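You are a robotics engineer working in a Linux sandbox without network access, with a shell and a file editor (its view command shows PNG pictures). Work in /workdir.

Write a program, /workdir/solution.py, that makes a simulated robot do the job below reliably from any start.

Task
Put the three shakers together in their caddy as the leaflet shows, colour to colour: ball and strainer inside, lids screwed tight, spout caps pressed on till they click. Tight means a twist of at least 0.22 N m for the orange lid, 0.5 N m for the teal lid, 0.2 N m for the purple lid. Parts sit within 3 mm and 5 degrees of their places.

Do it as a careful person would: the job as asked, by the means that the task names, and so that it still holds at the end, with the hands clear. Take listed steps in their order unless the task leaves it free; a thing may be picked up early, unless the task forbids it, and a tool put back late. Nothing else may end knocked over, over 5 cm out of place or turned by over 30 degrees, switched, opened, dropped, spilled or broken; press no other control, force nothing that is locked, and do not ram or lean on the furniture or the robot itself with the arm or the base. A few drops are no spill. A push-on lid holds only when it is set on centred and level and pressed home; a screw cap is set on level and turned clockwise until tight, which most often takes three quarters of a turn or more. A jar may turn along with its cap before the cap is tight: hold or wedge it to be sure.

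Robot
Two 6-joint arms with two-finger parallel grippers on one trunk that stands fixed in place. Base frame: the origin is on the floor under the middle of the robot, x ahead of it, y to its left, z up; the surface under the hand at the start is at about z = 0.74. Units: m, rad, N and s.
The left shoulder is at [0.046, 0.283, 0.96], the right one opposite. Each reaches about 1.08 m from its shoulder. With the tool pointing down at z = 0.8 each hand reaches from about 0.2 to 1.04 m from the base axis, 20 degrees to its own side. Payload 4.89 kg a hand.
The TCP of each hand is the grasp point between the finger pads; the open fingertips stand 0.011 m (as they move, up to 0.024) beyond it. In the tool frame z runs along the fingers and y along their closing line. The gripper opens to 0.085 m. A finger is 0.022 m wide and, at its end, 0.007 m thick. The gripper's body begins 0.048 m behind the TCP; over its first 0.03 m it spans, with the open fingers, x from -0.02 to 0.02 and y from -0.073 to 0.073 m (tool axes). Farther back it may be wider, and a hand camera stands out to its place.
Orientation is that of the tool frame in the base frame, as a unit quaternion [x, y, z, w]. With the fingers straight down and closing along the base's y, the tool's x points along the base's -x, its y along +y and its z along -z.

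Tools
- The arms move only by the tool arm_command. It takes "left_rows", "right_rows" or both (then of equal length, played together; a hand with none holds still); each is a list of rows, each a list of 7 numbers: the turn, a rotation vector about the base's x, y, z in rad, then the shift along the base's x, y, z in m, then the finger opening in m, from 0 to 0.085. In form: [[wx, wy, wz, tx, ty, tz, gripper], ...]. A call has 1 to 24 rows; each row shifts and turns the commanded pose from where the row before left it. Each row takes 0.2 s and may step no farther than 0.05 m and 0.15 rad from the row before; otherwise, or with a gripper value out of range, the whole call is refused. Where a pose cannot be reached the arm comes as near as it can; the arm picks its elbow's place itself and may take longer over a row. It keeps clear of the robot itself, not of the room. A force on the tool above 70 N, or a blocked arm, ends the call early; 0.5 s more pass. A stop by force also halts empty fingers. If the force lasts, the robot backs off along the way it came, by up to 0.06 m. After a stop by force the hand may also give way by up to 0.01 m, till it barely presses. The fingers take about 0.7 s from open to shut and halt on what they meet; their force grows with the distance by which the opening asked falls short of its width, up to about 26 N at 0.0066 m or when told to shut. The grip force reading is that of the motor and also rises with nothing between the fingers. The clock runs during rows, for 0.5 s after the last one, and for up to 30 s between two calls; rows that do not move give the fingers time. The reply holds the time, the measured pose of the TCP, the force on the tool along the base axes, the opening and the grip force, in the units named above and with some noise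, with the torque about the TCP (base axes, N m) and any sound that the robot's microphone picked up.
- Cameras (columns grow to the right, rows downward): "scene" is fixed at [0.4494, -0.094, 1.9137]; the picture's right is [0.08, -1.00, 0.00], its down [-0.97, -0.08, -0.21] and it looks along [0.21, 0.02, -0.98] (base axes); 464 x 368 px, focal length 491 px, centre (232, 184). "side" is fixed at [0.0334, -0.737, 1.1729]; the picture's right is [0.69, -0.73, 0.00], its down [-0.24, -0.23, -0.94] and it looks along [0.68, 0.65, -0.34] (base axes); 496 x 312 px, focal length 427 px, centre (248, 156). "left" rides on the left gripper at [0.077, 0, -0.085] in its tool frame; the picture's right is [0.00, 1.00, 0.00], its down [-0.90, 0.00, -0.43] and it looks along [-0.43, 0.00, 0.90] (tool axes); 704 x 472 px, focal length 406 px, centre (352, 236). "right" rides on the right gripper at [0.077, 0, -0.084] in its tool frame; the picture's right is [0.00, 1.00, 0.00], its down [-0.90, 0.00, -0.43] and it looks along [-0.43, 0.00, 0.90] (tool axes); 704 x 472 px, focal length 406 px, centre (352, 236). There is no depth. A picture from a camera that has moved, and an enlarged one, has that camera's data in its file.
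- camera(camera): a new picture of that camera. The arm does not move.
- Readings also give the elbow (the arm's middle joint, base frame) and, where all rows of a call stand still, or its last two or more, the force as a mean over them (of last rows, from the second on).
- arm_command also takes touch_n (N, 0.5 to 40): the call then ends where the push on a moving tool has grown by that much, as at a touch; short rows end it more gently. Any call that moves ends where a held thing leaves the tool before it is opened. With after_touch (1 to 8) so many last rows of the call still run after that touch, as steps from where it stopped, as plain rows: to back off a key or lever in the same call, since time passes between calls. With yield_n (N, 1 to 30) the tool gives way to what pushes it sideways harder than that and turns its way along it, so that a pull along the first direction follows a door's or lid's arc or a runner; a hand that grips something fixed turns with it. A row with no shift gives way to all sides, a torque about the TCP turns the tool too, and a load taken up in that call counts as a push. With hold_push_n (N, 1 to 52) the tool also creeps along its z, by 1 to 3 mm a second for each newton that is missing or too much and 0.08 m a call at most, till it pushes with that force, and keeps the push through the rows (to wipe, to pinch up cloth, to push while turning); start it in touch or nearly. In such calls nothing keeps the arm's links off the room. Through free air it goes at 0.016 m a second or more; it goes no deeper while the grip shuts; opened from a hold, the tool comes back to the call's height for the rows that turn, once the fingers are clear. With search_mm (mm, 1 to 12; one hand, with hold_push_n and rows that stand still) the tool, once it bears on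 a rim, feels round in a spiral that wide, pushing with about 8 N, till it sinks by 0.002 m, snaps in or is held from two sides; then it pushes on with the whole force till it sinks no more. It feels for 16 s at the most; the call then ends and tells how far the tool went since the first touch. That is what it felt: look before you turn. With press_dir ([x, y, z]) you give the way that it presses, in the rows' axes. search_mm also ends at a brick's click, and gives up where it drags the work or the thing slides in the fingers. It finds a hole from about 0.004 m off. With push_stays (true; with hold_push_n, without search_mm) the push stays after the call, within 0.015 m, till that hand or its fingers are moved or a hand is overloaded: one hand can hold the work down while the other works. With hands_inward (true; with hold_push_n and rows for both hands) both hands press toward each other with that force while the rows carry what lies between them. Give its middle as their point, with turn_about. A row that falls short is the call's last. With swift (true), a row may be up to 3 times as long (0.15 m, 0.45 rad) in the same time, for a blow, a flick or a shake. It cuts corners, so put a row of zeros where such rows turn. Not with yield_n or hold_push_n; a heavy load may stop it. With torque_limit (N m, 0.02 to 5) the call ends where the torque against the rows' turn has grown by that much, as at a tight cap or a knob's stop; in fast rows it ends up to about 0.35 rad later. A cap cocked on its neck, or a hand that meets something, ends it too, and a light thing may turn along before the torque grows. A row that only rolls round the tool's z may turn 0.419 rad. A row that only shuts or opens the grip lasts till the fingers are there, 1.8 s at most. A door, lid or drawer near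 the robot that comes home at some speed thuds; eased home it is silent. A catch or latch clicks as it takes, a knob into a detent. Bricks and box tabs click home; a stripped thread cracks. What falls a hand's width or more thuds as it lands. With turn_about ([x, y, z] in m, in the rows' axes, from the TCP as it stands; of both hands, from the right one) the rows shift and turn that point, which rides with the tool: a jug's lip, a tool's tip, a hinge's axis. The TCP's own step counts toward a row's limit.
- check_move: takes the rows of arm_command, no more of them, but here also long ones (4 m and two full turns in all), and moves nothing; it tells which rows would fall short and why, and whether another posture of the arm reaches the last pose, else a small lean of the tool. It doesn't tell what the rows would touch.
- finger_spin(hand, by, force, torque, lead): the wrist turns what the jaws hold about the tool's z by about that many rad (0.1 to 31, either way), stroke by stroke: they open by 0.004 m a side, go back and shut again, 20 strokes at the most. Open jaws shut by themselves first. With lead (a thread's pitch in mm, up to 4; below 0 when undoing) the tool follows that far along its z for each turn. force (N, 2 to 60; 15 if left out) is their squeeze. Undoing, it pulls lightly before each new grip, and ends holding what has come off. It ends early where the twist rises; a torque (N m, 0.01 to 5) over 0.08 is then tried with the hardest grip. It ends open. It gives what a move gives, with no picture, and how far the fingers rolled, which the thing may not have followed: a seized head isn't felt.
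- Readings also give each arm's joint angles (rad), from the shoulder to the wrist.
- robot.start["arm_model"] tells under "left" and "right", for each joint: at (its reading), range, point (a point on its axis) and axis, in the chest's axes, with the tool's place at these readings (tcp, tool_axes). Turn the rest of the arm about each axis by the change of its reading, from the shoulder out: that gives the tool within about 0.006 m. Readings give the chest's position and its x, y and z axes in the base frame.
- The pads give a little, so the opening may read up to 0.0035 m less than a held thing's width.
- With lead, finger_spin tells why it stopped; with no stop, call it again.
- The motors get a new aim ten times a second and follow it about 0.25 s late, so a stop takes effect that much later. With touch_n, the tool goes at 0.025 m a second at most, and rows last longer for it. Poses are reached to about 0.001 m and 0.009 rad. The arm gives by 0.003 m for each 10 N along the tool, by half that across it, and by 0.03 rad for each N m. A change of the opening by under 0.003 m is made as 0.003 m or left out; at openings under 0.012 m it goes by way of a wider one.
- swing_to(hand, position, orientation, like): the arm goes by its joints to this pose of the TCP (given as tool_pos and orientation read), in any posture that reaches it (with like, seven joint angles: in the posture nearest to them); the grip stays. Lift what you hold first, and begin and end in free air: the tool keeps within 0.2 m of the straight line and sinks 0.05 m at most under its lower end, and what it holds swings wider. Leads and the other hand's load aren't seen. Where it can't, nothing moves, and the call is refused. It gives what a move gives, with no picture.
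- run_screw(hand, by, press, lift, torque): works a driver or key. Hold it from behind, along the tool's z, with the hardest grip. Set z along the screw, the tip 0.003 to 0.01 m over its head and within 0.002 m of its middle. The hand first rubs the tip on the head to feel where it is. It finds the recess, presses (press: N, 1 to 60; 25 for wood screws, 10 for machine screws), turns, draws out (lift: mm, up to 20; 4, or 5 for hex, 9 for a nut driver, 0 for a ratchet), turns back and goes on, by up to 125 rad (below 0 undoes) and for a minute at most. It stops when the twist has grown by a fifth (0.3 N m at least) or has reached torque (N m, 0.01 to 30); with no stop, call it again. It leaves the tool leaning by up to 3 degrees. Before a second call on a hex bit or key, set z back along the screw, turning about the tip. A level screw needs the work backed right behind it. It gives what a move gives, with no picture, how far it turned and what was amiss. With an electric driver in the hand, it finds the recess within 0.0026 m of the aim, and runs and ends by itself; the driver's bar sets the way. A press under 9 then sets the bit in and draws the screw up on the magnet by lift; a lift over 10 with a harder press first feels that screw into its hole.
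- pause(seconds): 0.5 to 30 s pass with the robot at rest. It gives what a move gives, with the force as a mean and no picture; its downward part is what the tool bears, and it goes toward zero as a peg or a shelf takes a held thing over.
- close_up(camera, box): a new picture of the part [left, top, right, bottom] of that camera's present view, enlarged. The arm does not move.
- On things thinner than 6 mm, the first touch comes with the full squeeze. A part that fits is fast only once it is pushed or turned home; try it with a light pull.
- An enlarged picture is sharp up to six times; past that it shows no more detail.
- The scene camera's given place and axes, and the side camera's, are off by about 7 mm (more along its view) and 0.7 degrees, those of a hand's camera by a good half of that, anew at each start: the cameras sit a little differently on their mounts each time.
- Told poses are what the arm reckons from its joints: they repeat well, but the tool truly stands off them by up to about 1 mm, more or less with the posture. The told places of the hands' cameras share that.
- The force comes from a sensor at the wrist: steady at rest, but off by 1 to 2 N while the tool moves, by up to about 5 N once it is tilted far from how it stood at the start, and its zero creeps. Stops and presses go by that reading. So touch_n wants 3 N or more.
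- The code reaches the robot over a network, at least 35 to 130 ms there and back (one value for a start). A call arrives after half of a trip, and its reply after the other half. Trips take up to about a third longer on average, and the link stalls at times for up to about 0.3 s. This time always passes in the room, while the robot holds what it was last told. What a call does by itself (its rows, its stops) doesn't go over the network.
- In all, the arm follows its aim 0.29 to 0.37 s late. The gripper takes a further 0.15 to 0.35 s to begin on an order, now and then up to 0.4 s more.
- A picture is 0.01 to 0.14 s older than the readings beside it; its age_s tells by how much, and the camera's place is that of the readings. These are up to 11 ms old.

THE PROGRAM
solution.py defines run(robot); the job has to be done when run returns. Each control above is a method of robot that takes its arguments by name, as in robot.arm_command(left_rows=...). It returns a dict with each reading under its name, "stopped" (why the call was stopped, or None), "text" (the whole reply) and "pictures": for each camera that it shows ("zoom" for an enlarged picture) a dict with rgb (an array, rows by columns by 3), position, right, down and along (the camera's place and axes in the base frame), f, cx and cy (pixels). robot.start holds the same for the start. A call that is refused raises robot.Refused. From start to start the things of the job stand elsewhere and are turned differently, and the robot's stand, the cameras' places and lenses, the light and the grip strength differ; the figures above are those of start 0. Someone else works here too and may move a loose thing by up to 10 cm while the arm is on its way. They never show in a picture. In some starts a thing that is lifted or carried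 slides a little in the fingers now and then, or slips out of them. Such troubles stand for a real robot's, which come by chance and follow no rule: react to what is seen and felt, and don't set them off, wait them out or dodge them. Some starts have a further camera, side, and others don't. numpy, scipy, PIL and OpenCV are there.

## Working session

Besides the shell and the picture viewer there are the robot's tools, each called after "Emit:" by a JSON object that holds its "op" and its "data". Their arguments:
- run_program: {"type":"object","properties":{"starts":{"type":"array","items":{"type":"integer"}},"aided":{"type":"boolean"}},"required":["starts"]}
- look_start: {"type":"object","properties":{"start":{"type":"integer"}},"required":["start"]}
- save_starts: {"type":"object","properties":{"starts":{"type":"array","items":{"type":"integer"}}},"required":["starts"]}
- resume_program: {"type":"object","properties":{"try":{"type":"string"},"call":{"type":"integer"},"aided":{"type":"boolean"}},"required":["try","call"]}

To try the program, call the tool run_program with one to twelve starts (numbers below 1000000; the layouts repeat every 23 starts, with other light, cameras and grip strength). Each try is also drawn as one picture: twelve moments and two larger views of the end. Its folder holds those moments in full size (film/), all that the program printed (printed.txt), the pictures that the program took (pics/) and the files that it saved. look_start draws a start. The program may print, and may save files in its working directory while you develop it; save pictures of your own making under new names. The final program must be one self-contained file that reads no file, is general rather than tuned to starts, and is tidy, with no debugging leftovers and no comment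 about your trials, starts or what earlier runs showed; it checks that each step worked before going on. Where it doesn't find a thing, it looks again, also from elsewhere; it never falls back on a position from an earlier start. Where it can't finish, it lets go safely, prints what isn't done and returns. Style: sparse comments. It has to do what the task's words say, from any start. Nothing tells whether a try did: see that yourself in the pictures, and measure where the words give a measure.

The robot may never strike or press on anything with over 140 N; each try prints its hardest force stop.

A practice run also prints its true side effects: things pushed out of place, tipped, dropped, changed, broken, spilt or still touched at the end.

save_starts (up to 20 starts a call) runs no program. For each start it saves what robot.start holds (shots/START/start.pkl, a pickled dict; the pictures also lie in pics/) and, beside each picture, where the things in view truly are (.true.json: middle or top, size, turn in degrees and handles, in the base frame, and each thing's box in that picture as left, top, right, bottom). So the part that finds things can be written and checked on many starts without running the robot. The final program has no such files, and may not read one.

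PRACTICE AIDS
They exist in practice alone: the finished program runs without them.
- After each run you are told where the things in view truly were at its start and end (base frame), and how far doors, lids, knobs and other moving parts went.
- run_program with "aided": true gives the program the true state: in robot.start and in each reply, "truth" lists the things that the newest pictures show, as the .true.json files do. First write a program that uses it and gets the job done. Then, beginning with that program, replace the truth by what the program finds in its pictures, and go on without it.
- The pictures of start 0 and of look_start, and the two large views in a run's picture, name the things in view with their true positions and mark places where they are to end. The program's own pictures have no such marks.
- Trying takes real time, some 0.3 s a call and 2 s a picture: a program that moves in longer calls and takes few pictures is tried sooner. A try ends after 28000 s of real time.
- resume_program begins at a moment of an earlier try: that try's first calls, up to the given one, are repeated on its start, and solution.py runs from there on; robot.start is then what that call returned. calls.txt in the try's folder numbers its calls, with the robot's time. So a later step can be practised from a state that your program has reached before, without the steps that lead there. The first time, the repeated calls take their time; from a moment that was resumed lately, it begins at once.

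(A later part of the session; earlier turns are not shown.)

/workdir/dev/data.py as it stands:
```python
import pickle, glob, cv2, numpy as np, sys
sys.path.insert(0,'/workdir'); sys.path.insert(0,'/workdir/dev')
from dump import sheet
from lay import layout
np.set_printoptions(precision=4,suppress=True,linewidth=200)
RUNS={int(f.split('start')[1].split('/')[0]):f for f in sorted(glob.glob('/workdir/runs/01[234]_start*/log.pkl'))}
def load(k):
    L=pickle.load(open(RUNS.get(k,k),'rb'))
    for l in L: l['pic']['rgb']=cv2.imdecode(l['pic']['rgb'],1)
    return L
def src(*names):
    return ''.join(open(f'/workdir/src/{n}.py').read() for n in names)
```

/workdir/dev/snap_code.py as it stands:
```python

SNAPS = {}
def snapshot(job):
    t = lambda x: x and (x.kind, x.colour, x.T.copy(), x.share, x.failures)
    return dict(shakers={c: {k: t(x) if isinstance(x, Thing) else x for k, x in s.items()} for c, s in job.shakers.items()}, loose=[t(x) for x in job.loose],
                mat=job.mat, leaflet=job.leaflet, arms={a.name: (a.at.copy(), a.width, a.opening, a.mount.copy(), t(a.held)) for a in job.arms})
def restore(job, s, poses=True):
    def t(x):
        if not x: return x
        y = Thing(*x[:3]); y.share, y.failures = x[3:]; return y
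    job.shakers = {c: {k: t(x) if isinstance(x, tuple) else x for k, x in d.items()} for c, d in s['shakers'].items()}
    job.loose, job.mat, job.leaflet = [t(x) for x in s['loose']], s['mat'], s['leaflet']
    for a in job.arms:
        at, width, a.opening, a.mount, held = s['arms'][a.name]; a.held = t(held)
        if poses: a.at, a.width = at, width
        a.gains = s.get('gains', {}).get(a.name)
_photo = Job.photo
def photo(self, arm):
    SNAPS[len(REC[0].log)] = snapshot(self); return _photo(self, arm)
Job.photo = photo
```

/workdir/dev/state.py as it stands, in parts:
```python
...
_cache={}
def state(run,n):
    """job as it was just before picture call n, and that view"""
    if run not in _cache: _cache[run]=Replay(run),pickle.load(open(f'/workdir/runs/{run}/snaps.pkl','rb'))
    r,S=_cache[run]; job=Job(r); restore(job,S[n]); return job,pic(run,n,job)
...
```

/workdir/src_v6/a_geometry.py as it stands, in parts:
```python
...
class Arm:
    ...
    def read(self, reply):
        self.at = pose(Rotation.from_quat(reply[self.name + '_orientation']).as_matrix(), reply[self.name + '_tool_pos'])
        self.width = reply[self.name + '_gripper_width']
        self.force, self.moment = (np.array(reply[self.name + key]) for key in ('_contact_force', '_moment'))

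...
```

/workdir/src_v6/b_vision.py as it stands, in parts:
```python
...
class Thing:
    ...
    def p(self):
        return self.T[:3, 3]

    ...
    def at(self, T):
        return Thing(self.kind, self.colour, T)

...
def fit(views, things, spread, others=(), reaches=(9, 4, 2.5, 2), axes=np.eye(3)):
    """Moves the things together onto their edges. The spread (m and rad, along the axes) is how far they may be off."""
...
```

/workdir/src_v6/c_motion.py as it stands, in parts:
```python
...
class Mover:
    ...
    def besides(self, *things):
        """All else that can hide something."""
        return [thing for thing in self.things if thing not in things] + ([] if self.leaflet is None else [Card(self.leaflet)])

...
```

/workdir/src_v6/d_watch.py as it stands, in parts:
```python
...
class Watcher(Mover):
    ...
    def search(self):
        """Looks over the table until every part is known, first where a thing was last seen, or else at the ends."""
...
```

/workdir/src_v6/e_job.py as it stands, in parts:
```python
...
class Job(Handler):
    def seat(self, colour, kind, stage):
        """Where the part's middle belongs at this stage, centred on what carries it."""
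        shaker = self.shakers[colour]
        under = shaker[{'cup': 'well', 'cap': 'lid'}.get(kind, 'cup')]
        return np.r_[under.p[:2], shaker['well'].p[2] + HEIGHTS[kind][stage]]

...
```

View /workdir/tmp/a.png

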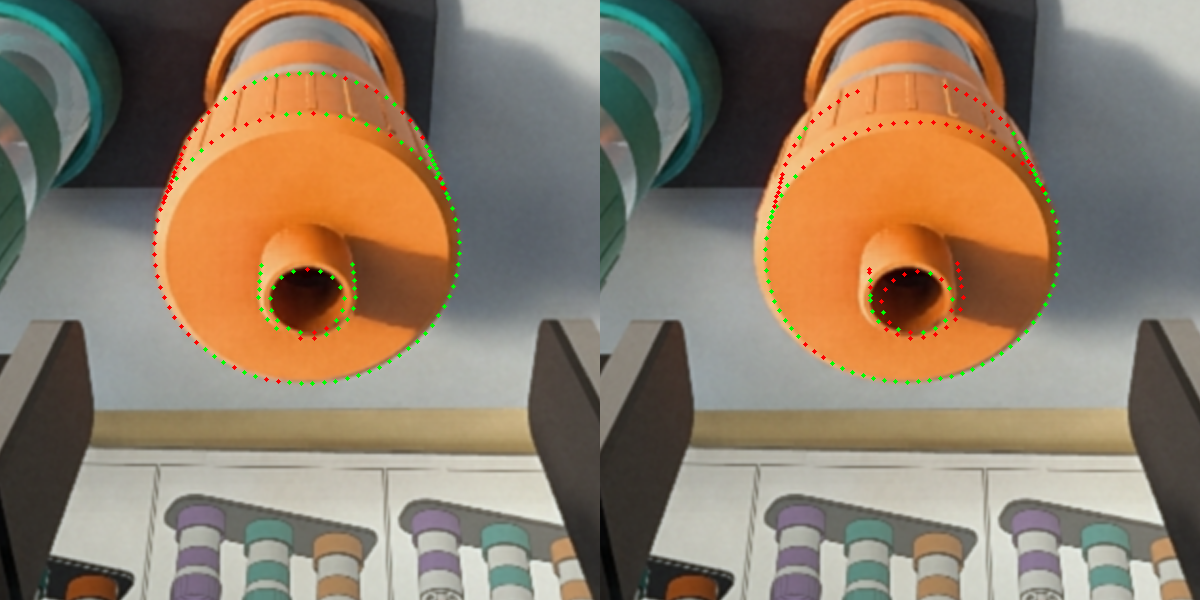

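```bash
cd /workdir; export OMP_NUM_THREADS=1; cat tmp/t23.py; ls runs | awk -F_ '{print $1}' | uniq -c | tail -12; grep -n -A1 "centre" runs/032_start70025/trace.txt | head -8;  grep -n -A2 "hold_cup" runs/032_start70025/trace.txt | head -8
```

```text
import sys,glob,re,os; sys.path.insert(0,'/workdir/dev')
from state import *
M=sys.modules['state']; D=[]
for f in sorted(glob.glob('/workdir/runs/02[4-9]*/trace.txt')+glob.glob('/workdir/runs/031*/trace.txt'))[int(sys.argv[1])::2]:
    run=f.split('/')[-2]; L=open(f).read().split('\n'); last=None
    if run.startswith(('026','028')): continue
    for i,l in enumerate(L[:-1]):
        m=re.search(r'centre (\w+) (\w+)',l)
        if m:
            if last and last[0]!=m[1] and last[1]==m[2]:
                job,v=state(run,int(l[:5])); lid=job.shakers[m[2]]['lid']; z=job.seat(m[2],'lid',2)[2]; row=[1000*(lid.p[2]-z)]
                for spread,axes in (((0.002, 0.002, 0.004, 0.02, 0.02, 0.02),np.eye(3)),((0.004,0.004,2e-4,0.02,0.02,0.02),v.R),((0.004,0.004,5e-4,0.02,0.02,0.02),v.R)):
                    t=lid.at(lid.T); s=fit([v],[t],spread,job.besides(lid),axes=axes); row+=[s,1000*(t.p[2]-z)]
                print(run,l[:5],m[2],*np.round(row,2),flush=True)
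            last=m[1],m[2]
    M._cache.clear()
     12 021
     12 022
     12 023
     12 024
     12 025
      3 026
     12 027
      1 028
     12 029
     12 030
      1 031
     12 032
251: 278  560.6     centre right orange view
252- 278  560.6       -> T[ 0.5988 -0.074   0.8795] z[ 0.  0. -1.] y[0. 1. 0.]
--
261: 293  619.5     centre right teal view
262- 293  619.5       -> T[ 0.5956 -0.1712  0.8847] z[ 0.  0. -1.] y[0. 1. 0.]
263: 296  625.3     centre right teal view
264- 296  625.3       -> T[ 0.5954 -0.1715  0.884 ] z[ 0.  0. -1.] y[-0.04 -1.    0.  ]
265: 301  633.9     centre right teal view
253: 281  566.8   hold_cup left orange
254- 285  578.4     track view orange
255- 285  578.4       -> False
--
271: 310  650.8   hold_cup left teal
272- 313  660.6     track view teal
273- 313  660.6       -> True
--
```

```bash
cd /workdir; export OMP_NUM_THREADS=1; cat > tmp/t34.py <<'E'
import sys,glob,re,os; sys.path.insert(0,'/workdir/dev')
from state import *
M=sys.modules['state']
for f in sorted(glob.glob('/workdir/runs/02[4579]*/trace.txt')+glob.glob('/workdir/runs/032*/trace.txt'))[int(sys.argv[1])::2]:
    run=f.split('/')[-2]; L=open(f).read().split('\n'); hold=False; ctx=''
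    for i,l in enumerate(L[:-1]):
        if re.search('run_down|hold_cup|twist ',l): ctx=l.split()[2]; k=0
        m=re.search(r'track view (\w+)$',l)
        if m and ctx=='hold_cup':
            job,v=state(run,int(l[:5])); sh=job.shakers[m[1]]; cup=sh['cup']; row=[]
            for spread in ((0.004, 0.004, 0.003, 0.02, 0.02, 0.02),(0.004, 0.004, 0.003, 0.005, 0.005, 0.005)):
                t=cup.at(cup.T); s=fit([v],[t],spread,job.besides(cup)); row+=[s,*(1000*(t.p-cup.p))]
            print('H',run,l[:5],m[1],*np.round(row,2),flush=True)
        m=re.search(r'centre (\w+) (\w+)',l)
        if m and m[1]==(top if k or ctx=='twist' else m[1]):
            top=m[1]
            job,v=state(run,int(l[:5])); lid=job.shakers[m[2]]['lid']; z=job.seat(m[2],'lid',2)[2]; row=[1000*(lid.p[2]-z)]
            for reaches in ((9,4,2.5,2),(3,2.5,2)):
                t=lid.at(lid.T); s=fit([v],[t],(0.002, 0.002, 0.004, 0.02, 0.02, 0.02),job.besides(lid),reaches); row+=[s,*(1000*(t.p-[*lid.p[:2],z]))]
            print('C',run,l[:5],m[2],ctx,k,*np.round(row,2),flush=True); k+=1
    M._cache.clear()
E
(python tmp/t34.py 0 > tmp/o0.txt 2>&1 & python tmp/t34.py 1 > tmp/o1.txt 2>&1; wait); tail -n2 tmp/o0.txt tmp/o1.txt; cat > tmp/t35.py <<'E'
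import numpy as np
np.set_printoptions(precision=2,suppress=True,linewidth=200)
L=[l.split() for f in ('tmp/o0.txt','tmp/o1.txt') for l in open(f)]
H=[l for l in L if l[0]=='H']; A=np.array([l[4:] for l in H],float); print(len(H)); print(np.percentile(A,[0,2,10,50,90,98,100],axis=0))
C=[l for l in L if l[0]=='C']; A=np.array([l[6:] for l in C],float); print(len(C)); print(np.percentile(A,[0,2,10,50,90,98,100],axis=0))
for l,a in zip(C,A):
    if np.abs(a[2:5]-a[6:9]).max()>1.5: print(*l[1:])
E
python tmp/t35.py
```

```text
==> tmp/o0.txt <==
C 032_start70030  488  teal hold_cup 0 0.21 0.75 -2.32 0.5 0.21 0.75 -2.31 0.51 0.19
C 032_start70030  491  teal twist 0 0.21 0.69 -0.17 -0.23 0.56 0.69 -0.17 -0.23 0.56

==> tmp/o1.txt <==
C 032_start70034  448  teal hold_cup 0 0.48 0.79 -1.53 0.73 0.3 0.79 -1.52 0.73 0.3
C 032_start70034  451  teal twist 0 0.3 0.61 0.37 -0.41 0.55 0.6 0.37 -0.38 0.54
187
[[ 0.52 -2.74 -2.3  -1.13  0.52 -2.73 -2.29 -1.02]
 [ 0.55 -2.55 -1.5  -1.05  0.54 -2.6  -1.49 -0.97]
 [ 0.59 -1.96 -1.06 -0.74  0.57 -1.98 -1.05 -0.67]
 [ 0.7  -0.23  0.33 -0.33  0.69 -0.25  0.29 -0.27]
 [ 0.77  1.93  1.7   0.11  0.77  1.86  1.72  0.18]
 [ 0.8   2.44  2.21  0.36  0.79  2.46  2.2   0.39]
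 [ 0.82  3.04  3.19  0.97  0.82  3.12  3.2   1.03]]
1320
[[-2.63  0.44 -3.23 -2.38 -2.63  0.07 -2.71 -2.31 -2.07]
 [-0.35  0.59 -1.48 -1.12 -0.37  0.12 -1.31 -1.08 -0.32]
 [ 0.24  0.66 -0.42 -0.52  0.07  0.18 -0.39 -0.5   0.19]
 [ 2.83  0.73  0.08 -0.01  2.2   0.71  0.13  0.01  2.78]
 [ 6.33  0.79  0.82  0.71  6.15  0.79  0.98  0.73  6.29]
 [ 6.61  0.82  2.06  1.56  6.61  0.81  1.76  1.32  6.79]
 [ 7.23  0.84  3.67  3.05  7.23  0.84  2.71  2.5   7.56]]
024_start1014 297 orange run_down 2 6.58 0.78 0.19 0.32 3.1 0.25 0.76 0.65 6.64
024_start1014 373 purple run_down 2 6.63 0.68 -0.09 1.32 3.35 0.1 -0.32 -0.14 5.79
024_start1014 449 teal run_down 2 6.74 0.69 -0.31 -0.09 3.42 0.28 0.52 0.4 6.45
024_start1016 286 orange run_down 2 6.17 0.77 -0.17 0.14 2.5 0.27 0.68 0.93 5.87
024_start1016 347 purple run_down 2 6.3 0.71 -0.04 0.88 2.74 0.16 -0.37 0.25 5.23
024_start1016 407 teal run_down 2 5.94 0.69 -0.62 1.05 2.63 0.13 -0.72 -0.25 4.34
024_start1020 283 orange run_down 2 5.88 0.75 0.7 0.31 2.75 0.18 1.19 0.7 5.99
024_start1020 290 orange run_down 4 2.94 0.74 0.12 0.29 0.21 0.31 0.84 0.92 3.08
024_start1020 346 purple run_down 2 6.17 0.72 0.39 -0.66 2.91 0.12 0.47 -0.14 6.22
024_start1020 353 purple run_down 4 2.56 0.7 0.14 0.19 0.09 0.29 1.23 0.61 2.86
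024_start1020 417 teal run_down 4 3.91 0.7 -0.04 0.43 1.54 0.32 0.78 1.03 4.08
024_start1024 282 orange run_down 2 7.04 0.79 -0.37 0.59 3.33 0.18 0.14 0.96 7.04
024_start1024 356 purple run_down 2 6.89 0.74 0.15 0.64 3.11 0.13 0.57 0.92 6.82
024_start1024 428 teal run_down 2 6.86 0.72 -0.05 0.42 3.19 0.16 0.35 0.51 6.69
024_start1024 459 teal hold_cup 0 1.09 0.79 -1.96 2.83 1.44 0.46 -0.28 1.84 -0.96
024_start1029 323 orange run_down 4 2.56 0.7 0.26 -0.27 0.23 0.32 0.92 0.51 2.8
024_start1029 380 purple run_down 2 6.27 0.59 1.12 0.13 2.33 0.11 1.46 0.36 7.26
024_start1029 387 purple run_down 4 2.36 0.68 0.05 0.07 0.36 0.26 0.88 0.48 2.68
024_start1029 444 teal run_down 2 6.07 0.67 -0.32 0.68 2.42 0.16 -0.38 0.17 4.47
024_start1029 451 teal run_down 4 2.49 0.66 0.29 -0.23 0.4 0.27 0.93 0.34 2.63
024_start1032 284 orange run_down 2 6.33 0.75 -0.07 -0.04 2.5 0.18 0.44 0.21 5.36
024_start1032 291 orange run_down 4 2.62 0.77 0.47 0.21 0.41 0.34 1.35 0.94 3.32
024_start1032 347 purple run_down 2 6.15 0.69 0.53 -0.22 2.76 0.18 1.37 0.28 6.8
024_start1032 354 purple run_down 4 2.6 0.69 0.16 0.49 0.34 0.2 0.12 -0.07 2.43
024_start1032 410 teal run_down 2 6.05 0.49 1.43 -0.26 1.84 0.1 0.65 -0.05 6.61
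024_start1032 417 teal run_down 4 2.84 0.55 1.27 1.07 -0.05 0.16 0.25 0.06 2.15
025_start1012 312 orange run_down 2 6.3 0.77 0.61 0.32 2.68 0.14 0.72 0.68 5.61
025_start1012 319 orange run_down 4 2.67 0.76 0.53 0.41 0.31 0.19 0.68 0.4 2.07
025_start1012 375 purple run_down 2 6.26 0.72 1.33 0.96 2.67 0.18 -0.27 -0.09 6.52
025_start1012 382 purple run_down 4 2.98 0.73 0.15 -0.43 0.49 0.32 0.94 0.14 2.76
025_start1012 438 teal run_down 2 6.31 0.68 0.58 0.5 2.78 0.1 0.06 0.09 6.11
025_start1012 445 teal run_down 4 2.78 0.68 0.33 0.24 0.47 0.29 1.25 0.97 3.06
025_start1018 354 orange run_down 2 6.28 0.72 0.67 0.31 2.57 0.15 0.79 -0.05 6.1
025_start1018 361 orange run_down 4 2.59 0.72 0.12 0.52 0.38 0.32 0.64 1.11 2.96
025_start1018 417 purple run_down 2 6.13 0.72 0.25 0.8 2.51 0.16 0.1 0.38 6.4
025_start1018 484 teal run_down 2 5.93 0.66 -0.09 -0.86 3.1 0.33 0.52 -0.1 5.39
025_start1018 491 teal run_down 4 2.96 0.66 0.63 0.39 0.31 0.17 0.67 0.06 2.43
025_start1022 331 orange run_down 2 5.95 0.76 0.88 0.08 2.42 0.17 0.55 -0.34 5.29
025_start1022 338 orange run_down 4 2.45 0.76 0.94 0.04 0.43 0.12 0.05 -0.14 2.56
025_start1022 395 purple run_down 2 6.07 0.73 0.56 0.12 2.84 0.1 -0.07 0.09 5.19
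025_start1022 402 purple run_down 4 3.07 0.7 0.22 -0.87 0.15 0.16 0.27 -0.28 1.86
025_start1022 459 teal run_down 2 5.92 0.7 0.51 -0.11 3.16 0.3 1.59 0.63 6.24
025_start1022 466 teal run_down 4 3.15 0.72 0.12 -0.02 0.31 0.28 1.28 0.68 3.46
025_start1025 284 orange run_down 2 5.64 0.81 -0.46 0.32 1.95 0.3 0.26 0.8 4.64
025_start1025 348 purple run_down 2 5.53 0.73 -0.03 0.9 2.11 0.18 -0.32 0.16 4.72
025_start1028 295 orange run_down 2 5.91 0.76 1.36 -0.62 2.28 0.11 0.81 -0.27 6.13
025_start1028 302 orange run_down 4 2.62 0.75 0.18 0.18 0.16 0.18 0.37 -0.17 3.16
025_start1028 359 purple run_down 2 5.75 0.72 0.35 -0.02 2.24 0.2 1.1 0.17 5.87
025_start1028 422 teal run_down 2 5.36 0.73 -0.18 -0.44 2.06 0.29 0.97 0.47 5.82
025_start1033 346 orange run_down 2 6.55 0.77 0.41 0.38 2.98 0.15 0.26 -0.07 6.05
025_start1033 410 purple run_down 2 6.54 0.63 0.85 0.9 3.2 0.14 0.5 0.1 5.61
025_start1033 417 purple run_down 4 3.4 0.68 0.37 0.03 0.8 0.19 1.38 0.54 4.72
025_start1033 471 teal run_down 2 6.4 0.7 0.82 0.03 3.02 0.16 1.24 0.53 6.13
025_start1033 478 teal run_down 4 3.27 0.69 0.4 0.57 0.79 0.17 0.94 0.77 4.07
027_start50004 282 orange run_down 2 5.96 0.64 0.47 -0.02 2.46 0.16 0.96 0.36 6.28
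027_start50004 299 orange hold_cup 0 0.51 0.46 1.24 0.67 -1.84 0.66 -0.23 -0.3 0.51
027_start50004 346 purple run_down 2 5.76 0.73 0.72 -0.16 2.42 0.11 -0.27 0.1 6.2
027_start50004 353 purple run_down 4 2.46 0.72 -0.13 0.59 0.06 0.19 0.92 0.81 2.91
027_start50004 408 teal run_down 2 5.93 0.69 -0.25 0.31 2.65 0.22 0.71 1.07 6.23
027_start50004 415 teal run_down 4 2.7 0.67 0.9 -0.09 0.07 0.1 0.9 0.1 3.35
027_start50006 286 orange run_down 2 6.24 0.71 -0.1 0.12 2.59 0.34 0.52 0.82 4.99
027_start50006 293 orange run_down 4 2.79 0.7 0.63 0.35 0.47 0.34 1.17 0.93 2.65
027_start50006 349 purple run_down 2 6.4 0.68 -0.84 -0.57 2.94 0.33 -0.23 -0.22 4.7
027_start50006 356 purple run_down 4 3.05 0.71 0.6 -0.29 0.5 0.15 0.65 -0.04 3.15
027_start50006 411 teal run_down 2 6.37 0.63 0.49 -0.06 2.95 0.19 0.94 0.4 5.23
027_start50010 284 orange run_down 2 5.3 0.74 0.75 -0.41 1.82 0.2 1.48 0.2 5.14
027_start50010 346 purple run_down 2 5.55 0.72 -0.17 0.2 1.74 0.28 0.81 0.45 4.92
027_start50010 410 teal run_down 2 5.26 0.69 0.35 0.57 2.2 0.16 0.19 0.08 5.02
027_start50014 341 orange run_down 2 6.04 0.77 -0.07 0.53 2.51 0.15 0.17 0.59 5.07
027_start50014 411 purple run_down 2 5.89 0.69 -0.53 -0.23 2.51 0.26 0.59 0.29 5.63
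027_start50014 418 purple run_down 4 2.75 0.7 0.36 1.56 0.33 0.16 0.15 0.53 2.18
027_start50014 475 teal run_down 2 6.1 0.68 0.19 -0.57 2.88 0.24 1.1 0.2 6.13
027_start50014 482 teal run_down 4 2.96 0.69 -0.07 0.97 0.33 0.12 -0.37 -0.37 1.96
027_start50019 316 orange run_down 2 6.0 0.78 0.5 -0.27 2.6 0.21 0.64 -0.0 5.1
027_start50019 380 purple run_down 2 6.05 0.76 0.38 -0.16 2.83 0.21 0.9 0.12 5.71
027_start50019 387 purple run_down 4 2.58 0.73 0.42 0.27 0.51 0.21 1.22 0.65 4.04
027_start50019 443 teal run_down 2 6.1 0.66 0.61 0.48 3.69 0.14 0.87 0.78 6.84
027_start50019 450 teal run_down 4 3.27 0.67 0.05 -0.32 0.45 0.21 0.95 0.59 3.83
027_start50022 353 orange run_down 2 6.51 0.82 -0.26 0.69 2.83 0.24 0.31 1.02 5.74
027_start50022 360 orange run_down 4 2.88 0.75 0.03 -0.14 0.7 0.4 0.6 0.36 2.6
027_start50022 415 purple run_down 2 6.5 0.73 0.43 0.31 2.78 0.19 1.06 0.43 6.2
027_start50022 478 teal run_down 2 6.65 0.74 -0.1 0.83 2.91 0.14 0.43 0.29 6.59
029_start50002 283 orange run_down 2 6.02 0.75 -0.53 1.49 2.6 0.15 -0.69 -0.02 3.86
029_start50002 345 purple run_down 2 6.03 0.7 0.0 -0.41 2.47 0.23 0.91 0.16 5.34
029_start50002 352 purple run_down 4 2.5 0.72 -0.13 0.29 0.23 0.28 0.54 0.76 2.27
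029_start50002 408 teal run_down 2 6.06 0.7 0.65 0.24 2.57 0.1 -0.36 -0.48 5.76
029_start50002 415 teal run_down 4 2.6 0.72 -0.22 -0.09 0.2 0.3 0.8 0.68 3.17
029_start50008 323 orange run_down 2 6.39 0.78 0.05 0.35 2.97 0.16 0.12 -0.2 5.78
029_start50008 387 purple run_down 2 6.12 0.74 0.18 -0.01 2.59 0.13 0.2 0.21 5.97
029_start50008 394 purple run_down 4 2.84 0.7 0.83 0.06 0.47 0.11 0.4 0.25 3.51
029_start50008 455 teal run_down 2 6.19 0.7 -0.07 0.3 3.08 0.12 0.82 0.95 6.78
029_start50008 462 teal run_down 4 3.14 0.71 0.08 -0.06 0.49 0.25 0.92 0.59 3.64
029_start50012 301 orange run_down 2 6.24 0.72 0.7 0.19 3.04 0.19 0.54 -0.28 5.67
029_start50012 366 purple run_down 2 6.19 0.67 0.39 0.69 2.51 0.14 0.49 0.25 5.69
029_start50012 373 purple run_down 4 2.94 0.66 0.37 0.02 0.31 0.33 1.18 0.2 2.56
029_start50012 430 teal run_down 2 6.08 0.65 0.9 -0.38 3.57 0.11 0.91 0.37 6.75
029_start50015 284 orange run_down 2 6.45 0.72 0.95 -0.26 2.87 0.14 0.96 -0.33 6.22
029_start50015 291 orange run_down 4 2.76 0.69 0.61 0.85 0.44 0.18 0.72 0.54 3.52
029_start50015 345 purple run_down 2 6.28 0.73 0.79 -0.2 2.64 0.18 1.28 -0.09 6.06
029_start50015 405 teal run_down 2 6.29 0.68 0.3 -0.37 2.7 0.13 1.0 -0.1 6.56
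029_start50017 318 orange run_down 2 5.54 0.76 0.85 1.02 2.15 0.15 0.78 0.59 6.14
029_start50017 382 purple run_down 2 5.49 0.72 0.37 -0.22 2.1 0.23 1.16 0.13 5.47
029_start50017 389 purple run_down 4 2.16 0.68 0.15 -0.09 -0.25 0.31 0.88 0.2 1.82
029_start50017 441 teal run_down 2 5.56 0.61 0.83 -0.02 2.26 0.1 0.48 -0.03 5.96
029_start50017 448 teal run_down 4 2.4 0.71 0.36 -0.29 -0.36 0.26 1.18 0.41 3.0
029_start50020 518 teal run_down 2 6.79 0.68 0.58 -0.12 3.74 0.14 -0.27 -0.82 5.73
029_start50020 549 teal hold_cup 0 0.9 0.51 0.7 -0.36 -2.63 0.69 -2.01 0.62 0.71
032_start50046 354 orange run_down 2 6.22 0.78 0.13 0.6 2.5 0.18 0.37 0.53 5.6
032_start50046 419 purple run_down 2 6.12 0.71 0.21 0.37 2.3 0.12 -0.62 -0.18 4.95
032_start50046 481 teal run_down 2 6.03 0.69 0.02 0.71 2.88 0.11 -0.03 -0.16 6.38
032_start50046 488 teal run_down 4 2.77 0.69 -0.07 0.14 0.03 0.24 0.98 0.87 3.23
032_start70013 334 orange run_down 2 6.23 0.79 -0.2 1.55 2.59 0.15 -1.1 -1.08 3.96
032_start70013 341 orange run_down 4 2.69 0.78 0.78 0.16 0.56 0.18 0.95 0.37 2.83
032_start70013 398 purple run_down 2 6.42 0.65 0.65 -0.26 2.54 0.12 0.08 -0.44 5.28
032_start70013 460 teal run_down 2 6.39 0.73 -0.07 0.42 2.85 0.16 0.4 0.77 5.57
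032_start70019 471 orange run_down 2 6.25 0.77 0.32 -0.03 2.75 0.29 1.04 0.42 6.15
032_start70019 478 orange run_down 4 3.05 0.77 0.48 0.29 0.19 0.3 1.23 0.7 3.66
032_start70019 532 purple run_down 2 6.01 0.77 0.09 -0.53 2.46 0.23 0.78 -0.36 5.88
032_start70019 539 purple run_down 4 2.44 0.73 1.09 0.2 0.47 0.18 0.63 0.57 3.07
032_start70023 290 orange run_down 2 5.79 0.73 0.01 1.06 2.19 0.19 0.31 1.23 5.3
032_start70023 297 orange run_down 4 2.51 0.76 0.66 0.16 0.19 0.26 1.16 0.6 2.9
032_start70023 354 purple run_down 2 5.76 0.72 -0.71 0.08 2.3 0.33 -0.01 0.38 4.02
032_start70023 361 purple run_down 4 2.37 0.7 -0.15 1.46 -0.16 0.17 -0.11 0.69 1.75
032_start70023 417 teal run_down 2 5.98 0.69 0.63 0.3 2.85 0.12 0.43 -0.2 5.68
032_start70023 424 teal run_down 4 3.05 0.69 0.22 0.54 0.3 0.16 0.48 0.28 2.87
032_start70027 284 orange run_down 2 6.29 0.76 0.53 0.09 2.86 0.17 0.57 0.62 6.32
032_start70027 346 purple run_down 2 6.46 0.72 -0.22 -0.09 2.82 0.22 0.44 0.47 5.54
032_start70027 353 purple run_down 4 3.06 0.7 -0.15 0.07 0.74 0.3 0.86 0.55 3.4
032_start70027 408 teal run_down 2 6.37 0.73 -0.05 1.03 2.96 0.15 -0.27 0.41 6.11
032_start70027 415 teal run_down 4 3.07 0.71 0.61 0.09 0.69 0.31 1.23 0.72 3.15
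032_start70030 343 orange run_down 2 6.11 0.73 1.41 0.4 2.57 0.1 -0.36 -0.07 6.32
032_start70030 350 orange run_down 4 2.43 0.77 0.08 0.16 0.26 0.33 0.94 0.92 3.13
032_start70030 360 orange hold_cup 0 0.26 0.79 -2.18 2.2 0.57 0.4 -0.18 1.43 -2.07
032_start70030 407 purple run_down 2 5.87 0.69 -0.13 0.58 2.41 0.09 0.77 0.91 6.75
032_start70030 414 purple run_down 4 2.52 0.73 0.3 -0.38 0.26 0.28 1.23 0.26 2.98
032_start70030 471 teal run_down 2 6.01 0.69 0.12 0.51 2.91 0.27 0.95 1.26 6.04
032_start70030 478 teal run_down 4 2.86 0.72 -0.05 0.45 0.21 0.26 0.61 1.06 2.91
024_start1015 282 orange run_down 2 5.89 0.79 -0.11 -0.12 2.22 0.31 0.56 0.5 5.07
024_start1015 289 orange run_down 4 2.26 0.8 0.24 0.13 0.06 0.44 0.75 0.43 1.65
024_start1015 346 purple run_down 2 5.7 0.75 0.14 -0.49 2.1 0.16 0.86 -0.12 5.29
024_start1015 353 purple run_down 4 2.33 0.72 0.33 1.2 -0.05 0.16 -0.55 -0.33 1.38
024_start1015 408 teal run_down 2 5.65 0.74 0.9 -0.21 2.68 0.13 0.18 -0.35 5.44
024_start1015 415 teal run_down 4 2.83 0.73 0.26 -0.23 0.05 0.16 0.77 -0.11 3.38
024_start1015 425 teal hold_cup 0 0.05 0.79 3.67 1.63 0.11 0.21 1.35 0.47 0.1
024_start1017 307 orange run_down 2 6.27 0.75 0.04 -0.03 2.86 0.26 0.68 0.64 5.91
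024_start1017 370 purple run_down 2 6.15 0.7 1.02 0.12 2.57 0.11 0.32 -0.24 6.43
024_start1017 430 teal run_down 2 6.19 0.69 -0.19 -0.01 2.71 0.15 0.07 -0.02 5.65
024_start1021 329 orange run_down 2 6.44 0.75 0.47 -0.16 2.55 0.18 0.89 0.51 6.27
024_start1021 336 orange run_down 4 2.47 0.76 0.34 0.27 0.5 0.35 0.76 0.91 2.56
024_start1021 393 purple run_down 2 6.5 0.64 0.63 -0.25 2.68 0.21 1.01 0.0 5.89
024_start1021 400 purple run_down 4 2.96 0.72 -0.2 0.69 0.44 0.15 0.19 0.81 3.99
024_start1021 454 teal run_down 2 6.21 0.7 -0.27 0.66 3.23 0.18 0.27 1.09 6.71
024_start1021 461 teal run_down 4 3.0 0.7 0.3 0.18 0.39 0.22 1.01 1.05 4.01
024_start1026 362 orange run_down 2 6.51 0.83 -0.17 0.14 2.93 0.39 0.49 0.72 5.18
024_start1026 369 orange run_down 4 2.82 0.82 0.74 0.19 0.82 0.44 1.28 0.62 2.63
024_start1026 432 purple run_down 2 6.49 0.73 0.37 0.27 3.5 0.18 0.97 0.32 6.45
024_start1026 439 purple run_down 4 3.52 0.75 0.06 -0.4 0.9 0.35 0.99 -0.08 3.25
024_start1026 498 teal run_down 2 6.54 0.75 -0.33 0.12 3.84 0.36 0.56 0.66 6.11
024_start1026 505 teal run_down 4 3.8 0.74 0.16 0.51 0.99 0.3 1.03 1.01 3.57
024_start1031 301 orange run_down 2 5.76 0.78 1.02 0.23 2.33 0.22 1.58 0.52 6.8
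024_start1031 364 purple run_down 2 5.65 0.72 0.29 0.09 2.04 0.22 1.23 0.3 5.71
024_start1031 371 purple run_down 4 2.24 0.72 0.66 -0.28 -0.32 0.16 0.47 0.25 2.38
024_start1031 427 teal run_down 2 5.77 0.72 0.49 -0.3 2.77 0.28 1.45 0.27 6.27
024_start1031 434 teal run_down 4 2.75 0.72 0.25 0.12 -0.14 0.28 1.13 0.65 3.2
024_start1033 266 orange run_down 2 6.62 0.73 0.35 -0.36 3.13 0.23 1.23 0.48 6.6
024_start1033 273 orange run_down 4 3.0 0.74 0.2 1.44 0.72 0.19 0.36 0.47 2.43
024_start1033 330 purple run_down 2 6.71 0.69 0.36 -0.19 2.73 0.22 0.97 0.07 6.08
024_start1033 337 purple run_down 4 3.03 0.74 -0.07 0.55 0.71 0.34 0.8 0.86 3.2
025_start1013 320 orange run_down 2 6.93 0.76 -0.28 -0.26 3.17 0.29 0.18 0.59 5.7
025_start1013 327 orange run_down 4 3.47 0.75 1.0 0.64 0.71 0.17 0.89 0.19 2.97
025_start1013 383 purple run_down 2 6.35 0.75 -0.15 0.21 2.74 0.2 0.24 0.54 5.43
025_start1013 390 purple run_down 4 2.92 0.74 0.43 -0.04 0.53 0.28 1.24 0.53 3.22
025_start1013 448 teal run_down 2 6.03 0.74 0.26 0.49 3.44 0.26 0.78 1.09 5.58
025_start1019 339 orange run_down 2 6.14 0.78 -0.22 -0.34 2.57 0.23 0.43 0.3 5.28
025_start1019 403 purple run_down 2 5.99 0.74 -0.72 -0.93 2.53 0.28 0.22 -0.54 5.14
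025_start1019 410 purple run_down 4 2.51 0.75 0.17 0.29 0.36 0.33 0.88 0.57 2.38
025_start1019 468 teal run_down 2 5.93 0.71 -0.16 0.49 2.91 0.16 -0.06 0.11 6.03
025_start1019 475 teal run_down 4 2.89 0.72 -0.22 0.02 0.21 0.29 0.61 0.53 2.7
025_start1023 336 orange run_down 2 5.71 0.73 -0.4 0.18 2.21 0.16 -0.69 -0.57 4.57
025_start1023 399 purple run_down 2 5.44 0.7 0.32 0.1 1.79 0.15 0.22 -0.35 5.2
025_start1023 459 teal run_down 2 5.47 0.69 -0.06 0.64 2.01 0.13 0.65 0.88 5.91
025_start1027 383 purple run_down 2 6.57 0.76 -0.65 0.55 3.07 0.21 -0.08 0.88 6.88
025_start1027 447 teal run_down 2 6.29 0.74 -0.08 -0.2 3.23 0.3 0.61 0.35 5.82
025_start1030 397 orange run_down 2 5.79 0.73 0.78 -0.26 2.28 0.12 0.5 -0.16 4.87
025_start1030 460 purple run_down 2 5.54 0.68 0.6 0.22 2.03 0.09 0.94 0.42 6.3
025_start1030 523 teal run_down 2 5.62 0.67 0.34 0.58 2.86 0.13 0.47 0.93 5.5
025_start1030 530 teal run_down 4 2.95 0.68 0.64 0.11 0.31 0.15 1.11 1.23 3.55
025_start1034 298 orange run_down 2 6.33 0.72 -0.14 0.4 2.72 0.14 0.17 0.4 6.06
025_start1034 361 purple run_down 2 6.41 0.67 0.02 0.6 2.58 0.11 0.4 0.79 6.84
025_start1034 368 purple run_down 4 2.65 0.68 1.01 0.9 0.49 0.09 -0.22 0.16 3.28
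025_start1034 425 teal run_down 2 6.16 0.68 0.43 0.36 2.9 0.14 0.61 0.22 6.41
027_start50005 296 orange run_down 2 5.95 0.76 -0.41 0.63 2.73 0.37 -0.02 1.05 4.91
027_start50005 303 orange run_down 4 2.59 0.73 -0.05 0.6 0.3 0.38 0.33 1.02 2.41
027_start50005 359 purple run_down 2 5.76 0.79 -0.68 0.0 2.68 0.45 -0.02 0.21 4.28
027_start50005 366 purple run_down 4 2.67 0.75 -0.36 0.68 0.39 0.32 0.23 0.62 2.23
027_start50005 421 teal run_down 2 5.9 0.7 -0.89 0.35 2.42 0.31 -0.23 0.67 4.7
027_start50005 428 teal run_down 4 2.54 0.69 0.23 0.22 0.37 0.3 0.77 0.51 2.63
027_start50007 348 orange run_down 2 5.57 0.79 0.44 0.49 2.08 0.29 0.98 1.03 5.51
027_start50007 412 purple run_down 2 5.15 0.7 -0.04 -0.14 1.94 0.14 0.85 0.61 6.2
027_start50011 329 orange run_down 2 6.04 0.72 -0.26 -0.08 2.48 0.26 0.48 0.84 5.62
027_start50011 336 orange run_down 4 2.71 0.71 1.5 0.23 -0.05 0.1 0.01 -0.03 1.51
027_start50011 392 purple run_down 2 5.88 0.59 1.17 0.42 2.29 0.07 0.62 0.28 6.02
027_start50011 399 purple run_down 4 2.41 0.73 0.55 0.57 0.12 0.16 1.1 0.91 3.21
027_start50011 455 teal run_down 2 5.88 0.69 0.37 0.59 3.2 0.15 0.74 0.83 6.18
027_start50011 462 teal run_down 4 3.33 0.7 0.25 0.94 0.15 0.11 0.52 1.09 3.68
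027_start50016 551 teal run_down 2 5.33 0.74 -0.33 0.84 2.01 0.15 0.22 0.48 5.46
027_start50016 610 purple run_down 2 5.51 0.7 0.49 -0.1 1.92 0.14 0.48 0.26 5.45
027_start50021 346 orange run_down 2 5.33 0.72 0.29 -0.35 1.73 0.25 1.19 0.56 5.72
027_start50021 409 purple run_down 2 5.31 0.75 0.53 -0.11 1.78 0.18 1.37 0.17 6.27
027_start50021 473 teal run_down 2 5.32 0.69 -0.04 0.17 2.01 0.28 1.1 1.06 5.89
027_start50021 480 teal run_down 4 1.99 0.73 0.03 0.56 -0.58 0.36 0.81 0.79 1.39
027_start50023 352 orange run_down 2 6.51 0.59 0.98 -0.21 2.79 0.14 1.36 0.33 6.48
027_start50023 416 purple run_down 2 6.35 0.72 0.19 0.56 2.67 0.12 0.09 0.25 6.03
027_start50023 480 teal run_down 2 6.43 0.67 0.51 0.92 3.07 0.13 0.63 0.71 6.67
027_start50023 487 teal run_down 4 3.0 0.69 0.43 0.73 0.67 0.15 0.85 0.76 4.31
029_start50003 320 orange run_down 2 5.89 0.79 -0.35 1.18 2.57 0.17 -0.24 0.64 4.81
029_start50003 382 purple run_down 2 5.86 0.73 -0.02 -0.05 2.23 0.18 0.87 0.47 6.04
029_start50003 389 purple run_down 4 2.27 0.72 -0.12 0.39 -0.07 0.3 0.5 0.71 1.75
029_start50003 444 teal run_down 2 5.77 0.72 0.1 0.35 2.37 0.27 0.63 0.95 5.26
029_start50009 283 orange run_down 2 5.69 0.74 -0.04 1.48 2.5 0.2 -0.8 -0.25 3.54
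029_start50009 344 purple run_down 2 5.76 0.68 0.24 0.02 2.27 0.18 0.19 -0.55 4.94
029_start50009 409 teal run_down 2 5.4 0.7 0.26 -0.33 2.23 0.26 0.99 0.18 5.07
029_start50013 342 orange run_down 2 6.59 0.74 0.54 0.39 3.63 0.17 0.04 -0.53 6.18
029_start50013 349 orange run_down 4 3.5 0.72 0.6 0.51 1.1 0.17 0.75 0.48 3.54
029_start50013 420 purple run_down 2 6.87 0.56 0.77 -0.73 3.35 0.11 -0.22 -0.1 5.15
029_start50013 427 purple run_down 4 3.41 0.71 0.37 -0.09 0.94 0.22 0.77 0.47 2.72
029_start50013 496 teal run_down 2 7.01 0.68 -0.09 0.05 4.09 0.23 0.53 0.45 6.21
029_start50016 309 orange run_down 4 2.45 0.83 0.15 0.18 -0.05 0.33 0.63 0.53 2.32
029_start50016 367 purple run_down 2 5.77 0.74 -0.1 0.81 2.08 0.14 0.21 0.56 5.58
029_start50016 428 teal run_down 2 5.77 0.71 -0.08 1.03 2.5 0.12 -0.98 -0.69 4.25
029_start50016 435 teal run_down 4 2.48 0.71 -0.01 0.02 -0.19 0.25 0.76 0.59 2.28
029_start50018 282 orange run_down 2 5.65 0.77 0.51 0.36 2.18 0.23 1.17 0.96 6.72
029_start50018 346 purple run_down 2 5.76 0.76 1.1 0.08 2.08 0.18 1.35 -0.08 6.88
029_start50018 420 teal run_down 4 3.37 0.73 0.92 0.03 0.22 0.16 1.36 0.18 4.79
029_start50024 327 orange run_down 2 5.89 0.75 -0.06 0.59 2.32 0.18 0.5 0.87 5.6
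029_start50024 391 purple run_down 2 5.84 0.72 0.36 -0.6 2.75 0.2 1.04 -0.1 5.96
029_start50024 398 purple run_down 4 2.5 0.72 0.18 0.08 0.21 0.3 0.89 0.34 2.7
029_start50024 455 teal run_down 2 5.92 0.68 0.57 -0.59 2.97 0.26 1.34 -0.01 5.81
029_start50024 462 teal run_down 4 3.05 0.68 0.4 -0.04 0.28 0.28 1.47 0.7 3.49
032_start70012 283 orange run_down 2 5.91 0.8 0.88 -1.41 2.25 0.13 0.59 0.39 5.6
032_start70012 345 purple run_down 2 5.8 0.71 1.35 -0.34 2.08 0.13 -0.18 -0.64 5.32
032_start70012 352 purple run_down 4 2.2 0.73 0.91 0.23 -0.28 0.12 0.65 0.0 3.43
032_start70012 408 teal run_down 2 5.71 0.72 0.28 -0.6 2.31 0.25 1.37 0.33 6.43
032_start70018 322 orange run_down 2 6.2 0.78 -0.8 0.31 2.75 0.16 -0.46 -0.22 5.49
032_start70018 386 purple run_down 2 6.47 0.74 0.16 -0.01 2.64 0.18 0.7 0.34 6.52
032_start70018 448 teal run_down 2 6.12 0.73 -0.17 0.31 2.48 0.24 0.5 1.09 5.75
032_start70022 300 orange run_down 2 6.99 0.73 -0.13 -0.11 3.85 0.29 0.79 0.68 7.11
032_start70022 307 orange run_down 4 3.81 0.72 0.74 0.14 1.17 0.18 0.84 0.06 3.73
032_start70022 377 purple run_down 2 7.23 0.71 -0.18 0.64 3.55 0.14 -0.15 0.05 6.42
032_start70022 384 purple run_down 4 3.76 0.75 0.04 -0.46 1.22 0.29 1.08 -0.11 4.19
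032_start70022 422 teal run_down 2 6.77 0.72 0.69 -0.19 3.87 0.17 1.25 0.23 7.06
032_start70022 429 teal run_down 4 4.02 0.73 -0.03 -0.34 1.21 0.34 0.9 0.24 3.85
032_start70022 452 teal hold_cup 0 1.25 0.78 -3.23 1.58 1.3 0.2 -0.57 0.23 1.46
032_start70025 278 orange run_down 0 5.76 0.53 3.38 1.13 0.64 0.62 -0.21 -0.02 5.54
032_start70025 301 teal run_down 2 5.17 0.73 0.05 0.28 2.07 0.19 1.39 1.25 6.89
032_start70025 368 orange hold_cup 0 0.64 0.44 2.25 0.71 2.19 0.4 0.29 0.08 3.56
032_start70028 282 orange run_down 2 6.05 0.78 0.04 0.22 2.79 0.33 0.72 0.76 5.45
032_start70028 345 purple run_down 2 6.28 0.76 0.85 0.68 2.6 0.11 0.73 0.38 7.56
032_start70028 407 teal run_down 2 6.14 0.73 -0.28 0.26 2.39 0.29 0.96 1.02 5.97
032_start70028 414 teal run_down 4 2.35 0.72 0.15 0.23 0.08 0.27 1.16 1.01 3.31
032_start70034 300 orange run_down 2 6.29 0.73 0.07 0.95 2.85 0.17 -0.59 -0.62 4.03
032_start70034 317 orange hold_cup 0 0.77 0.79 -2.65 1.36 0.3 0.28 -0.58 0.35 -0.03
032_start70034 361 purple run_down 2 6.5 0.72 -0.2 0.01 2.79 0.35 0.63 0.25 4.97
032_start70034 368 purple run_down 4 2.78 0.69 -0.32 -0.21 0.56 0.3 0.61 0.06 2.79
032_start70034 431 teal run_down 2 6.28 0.69 0.4 0.64 2.83 0.17 -0.08 0.07 4.86
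```

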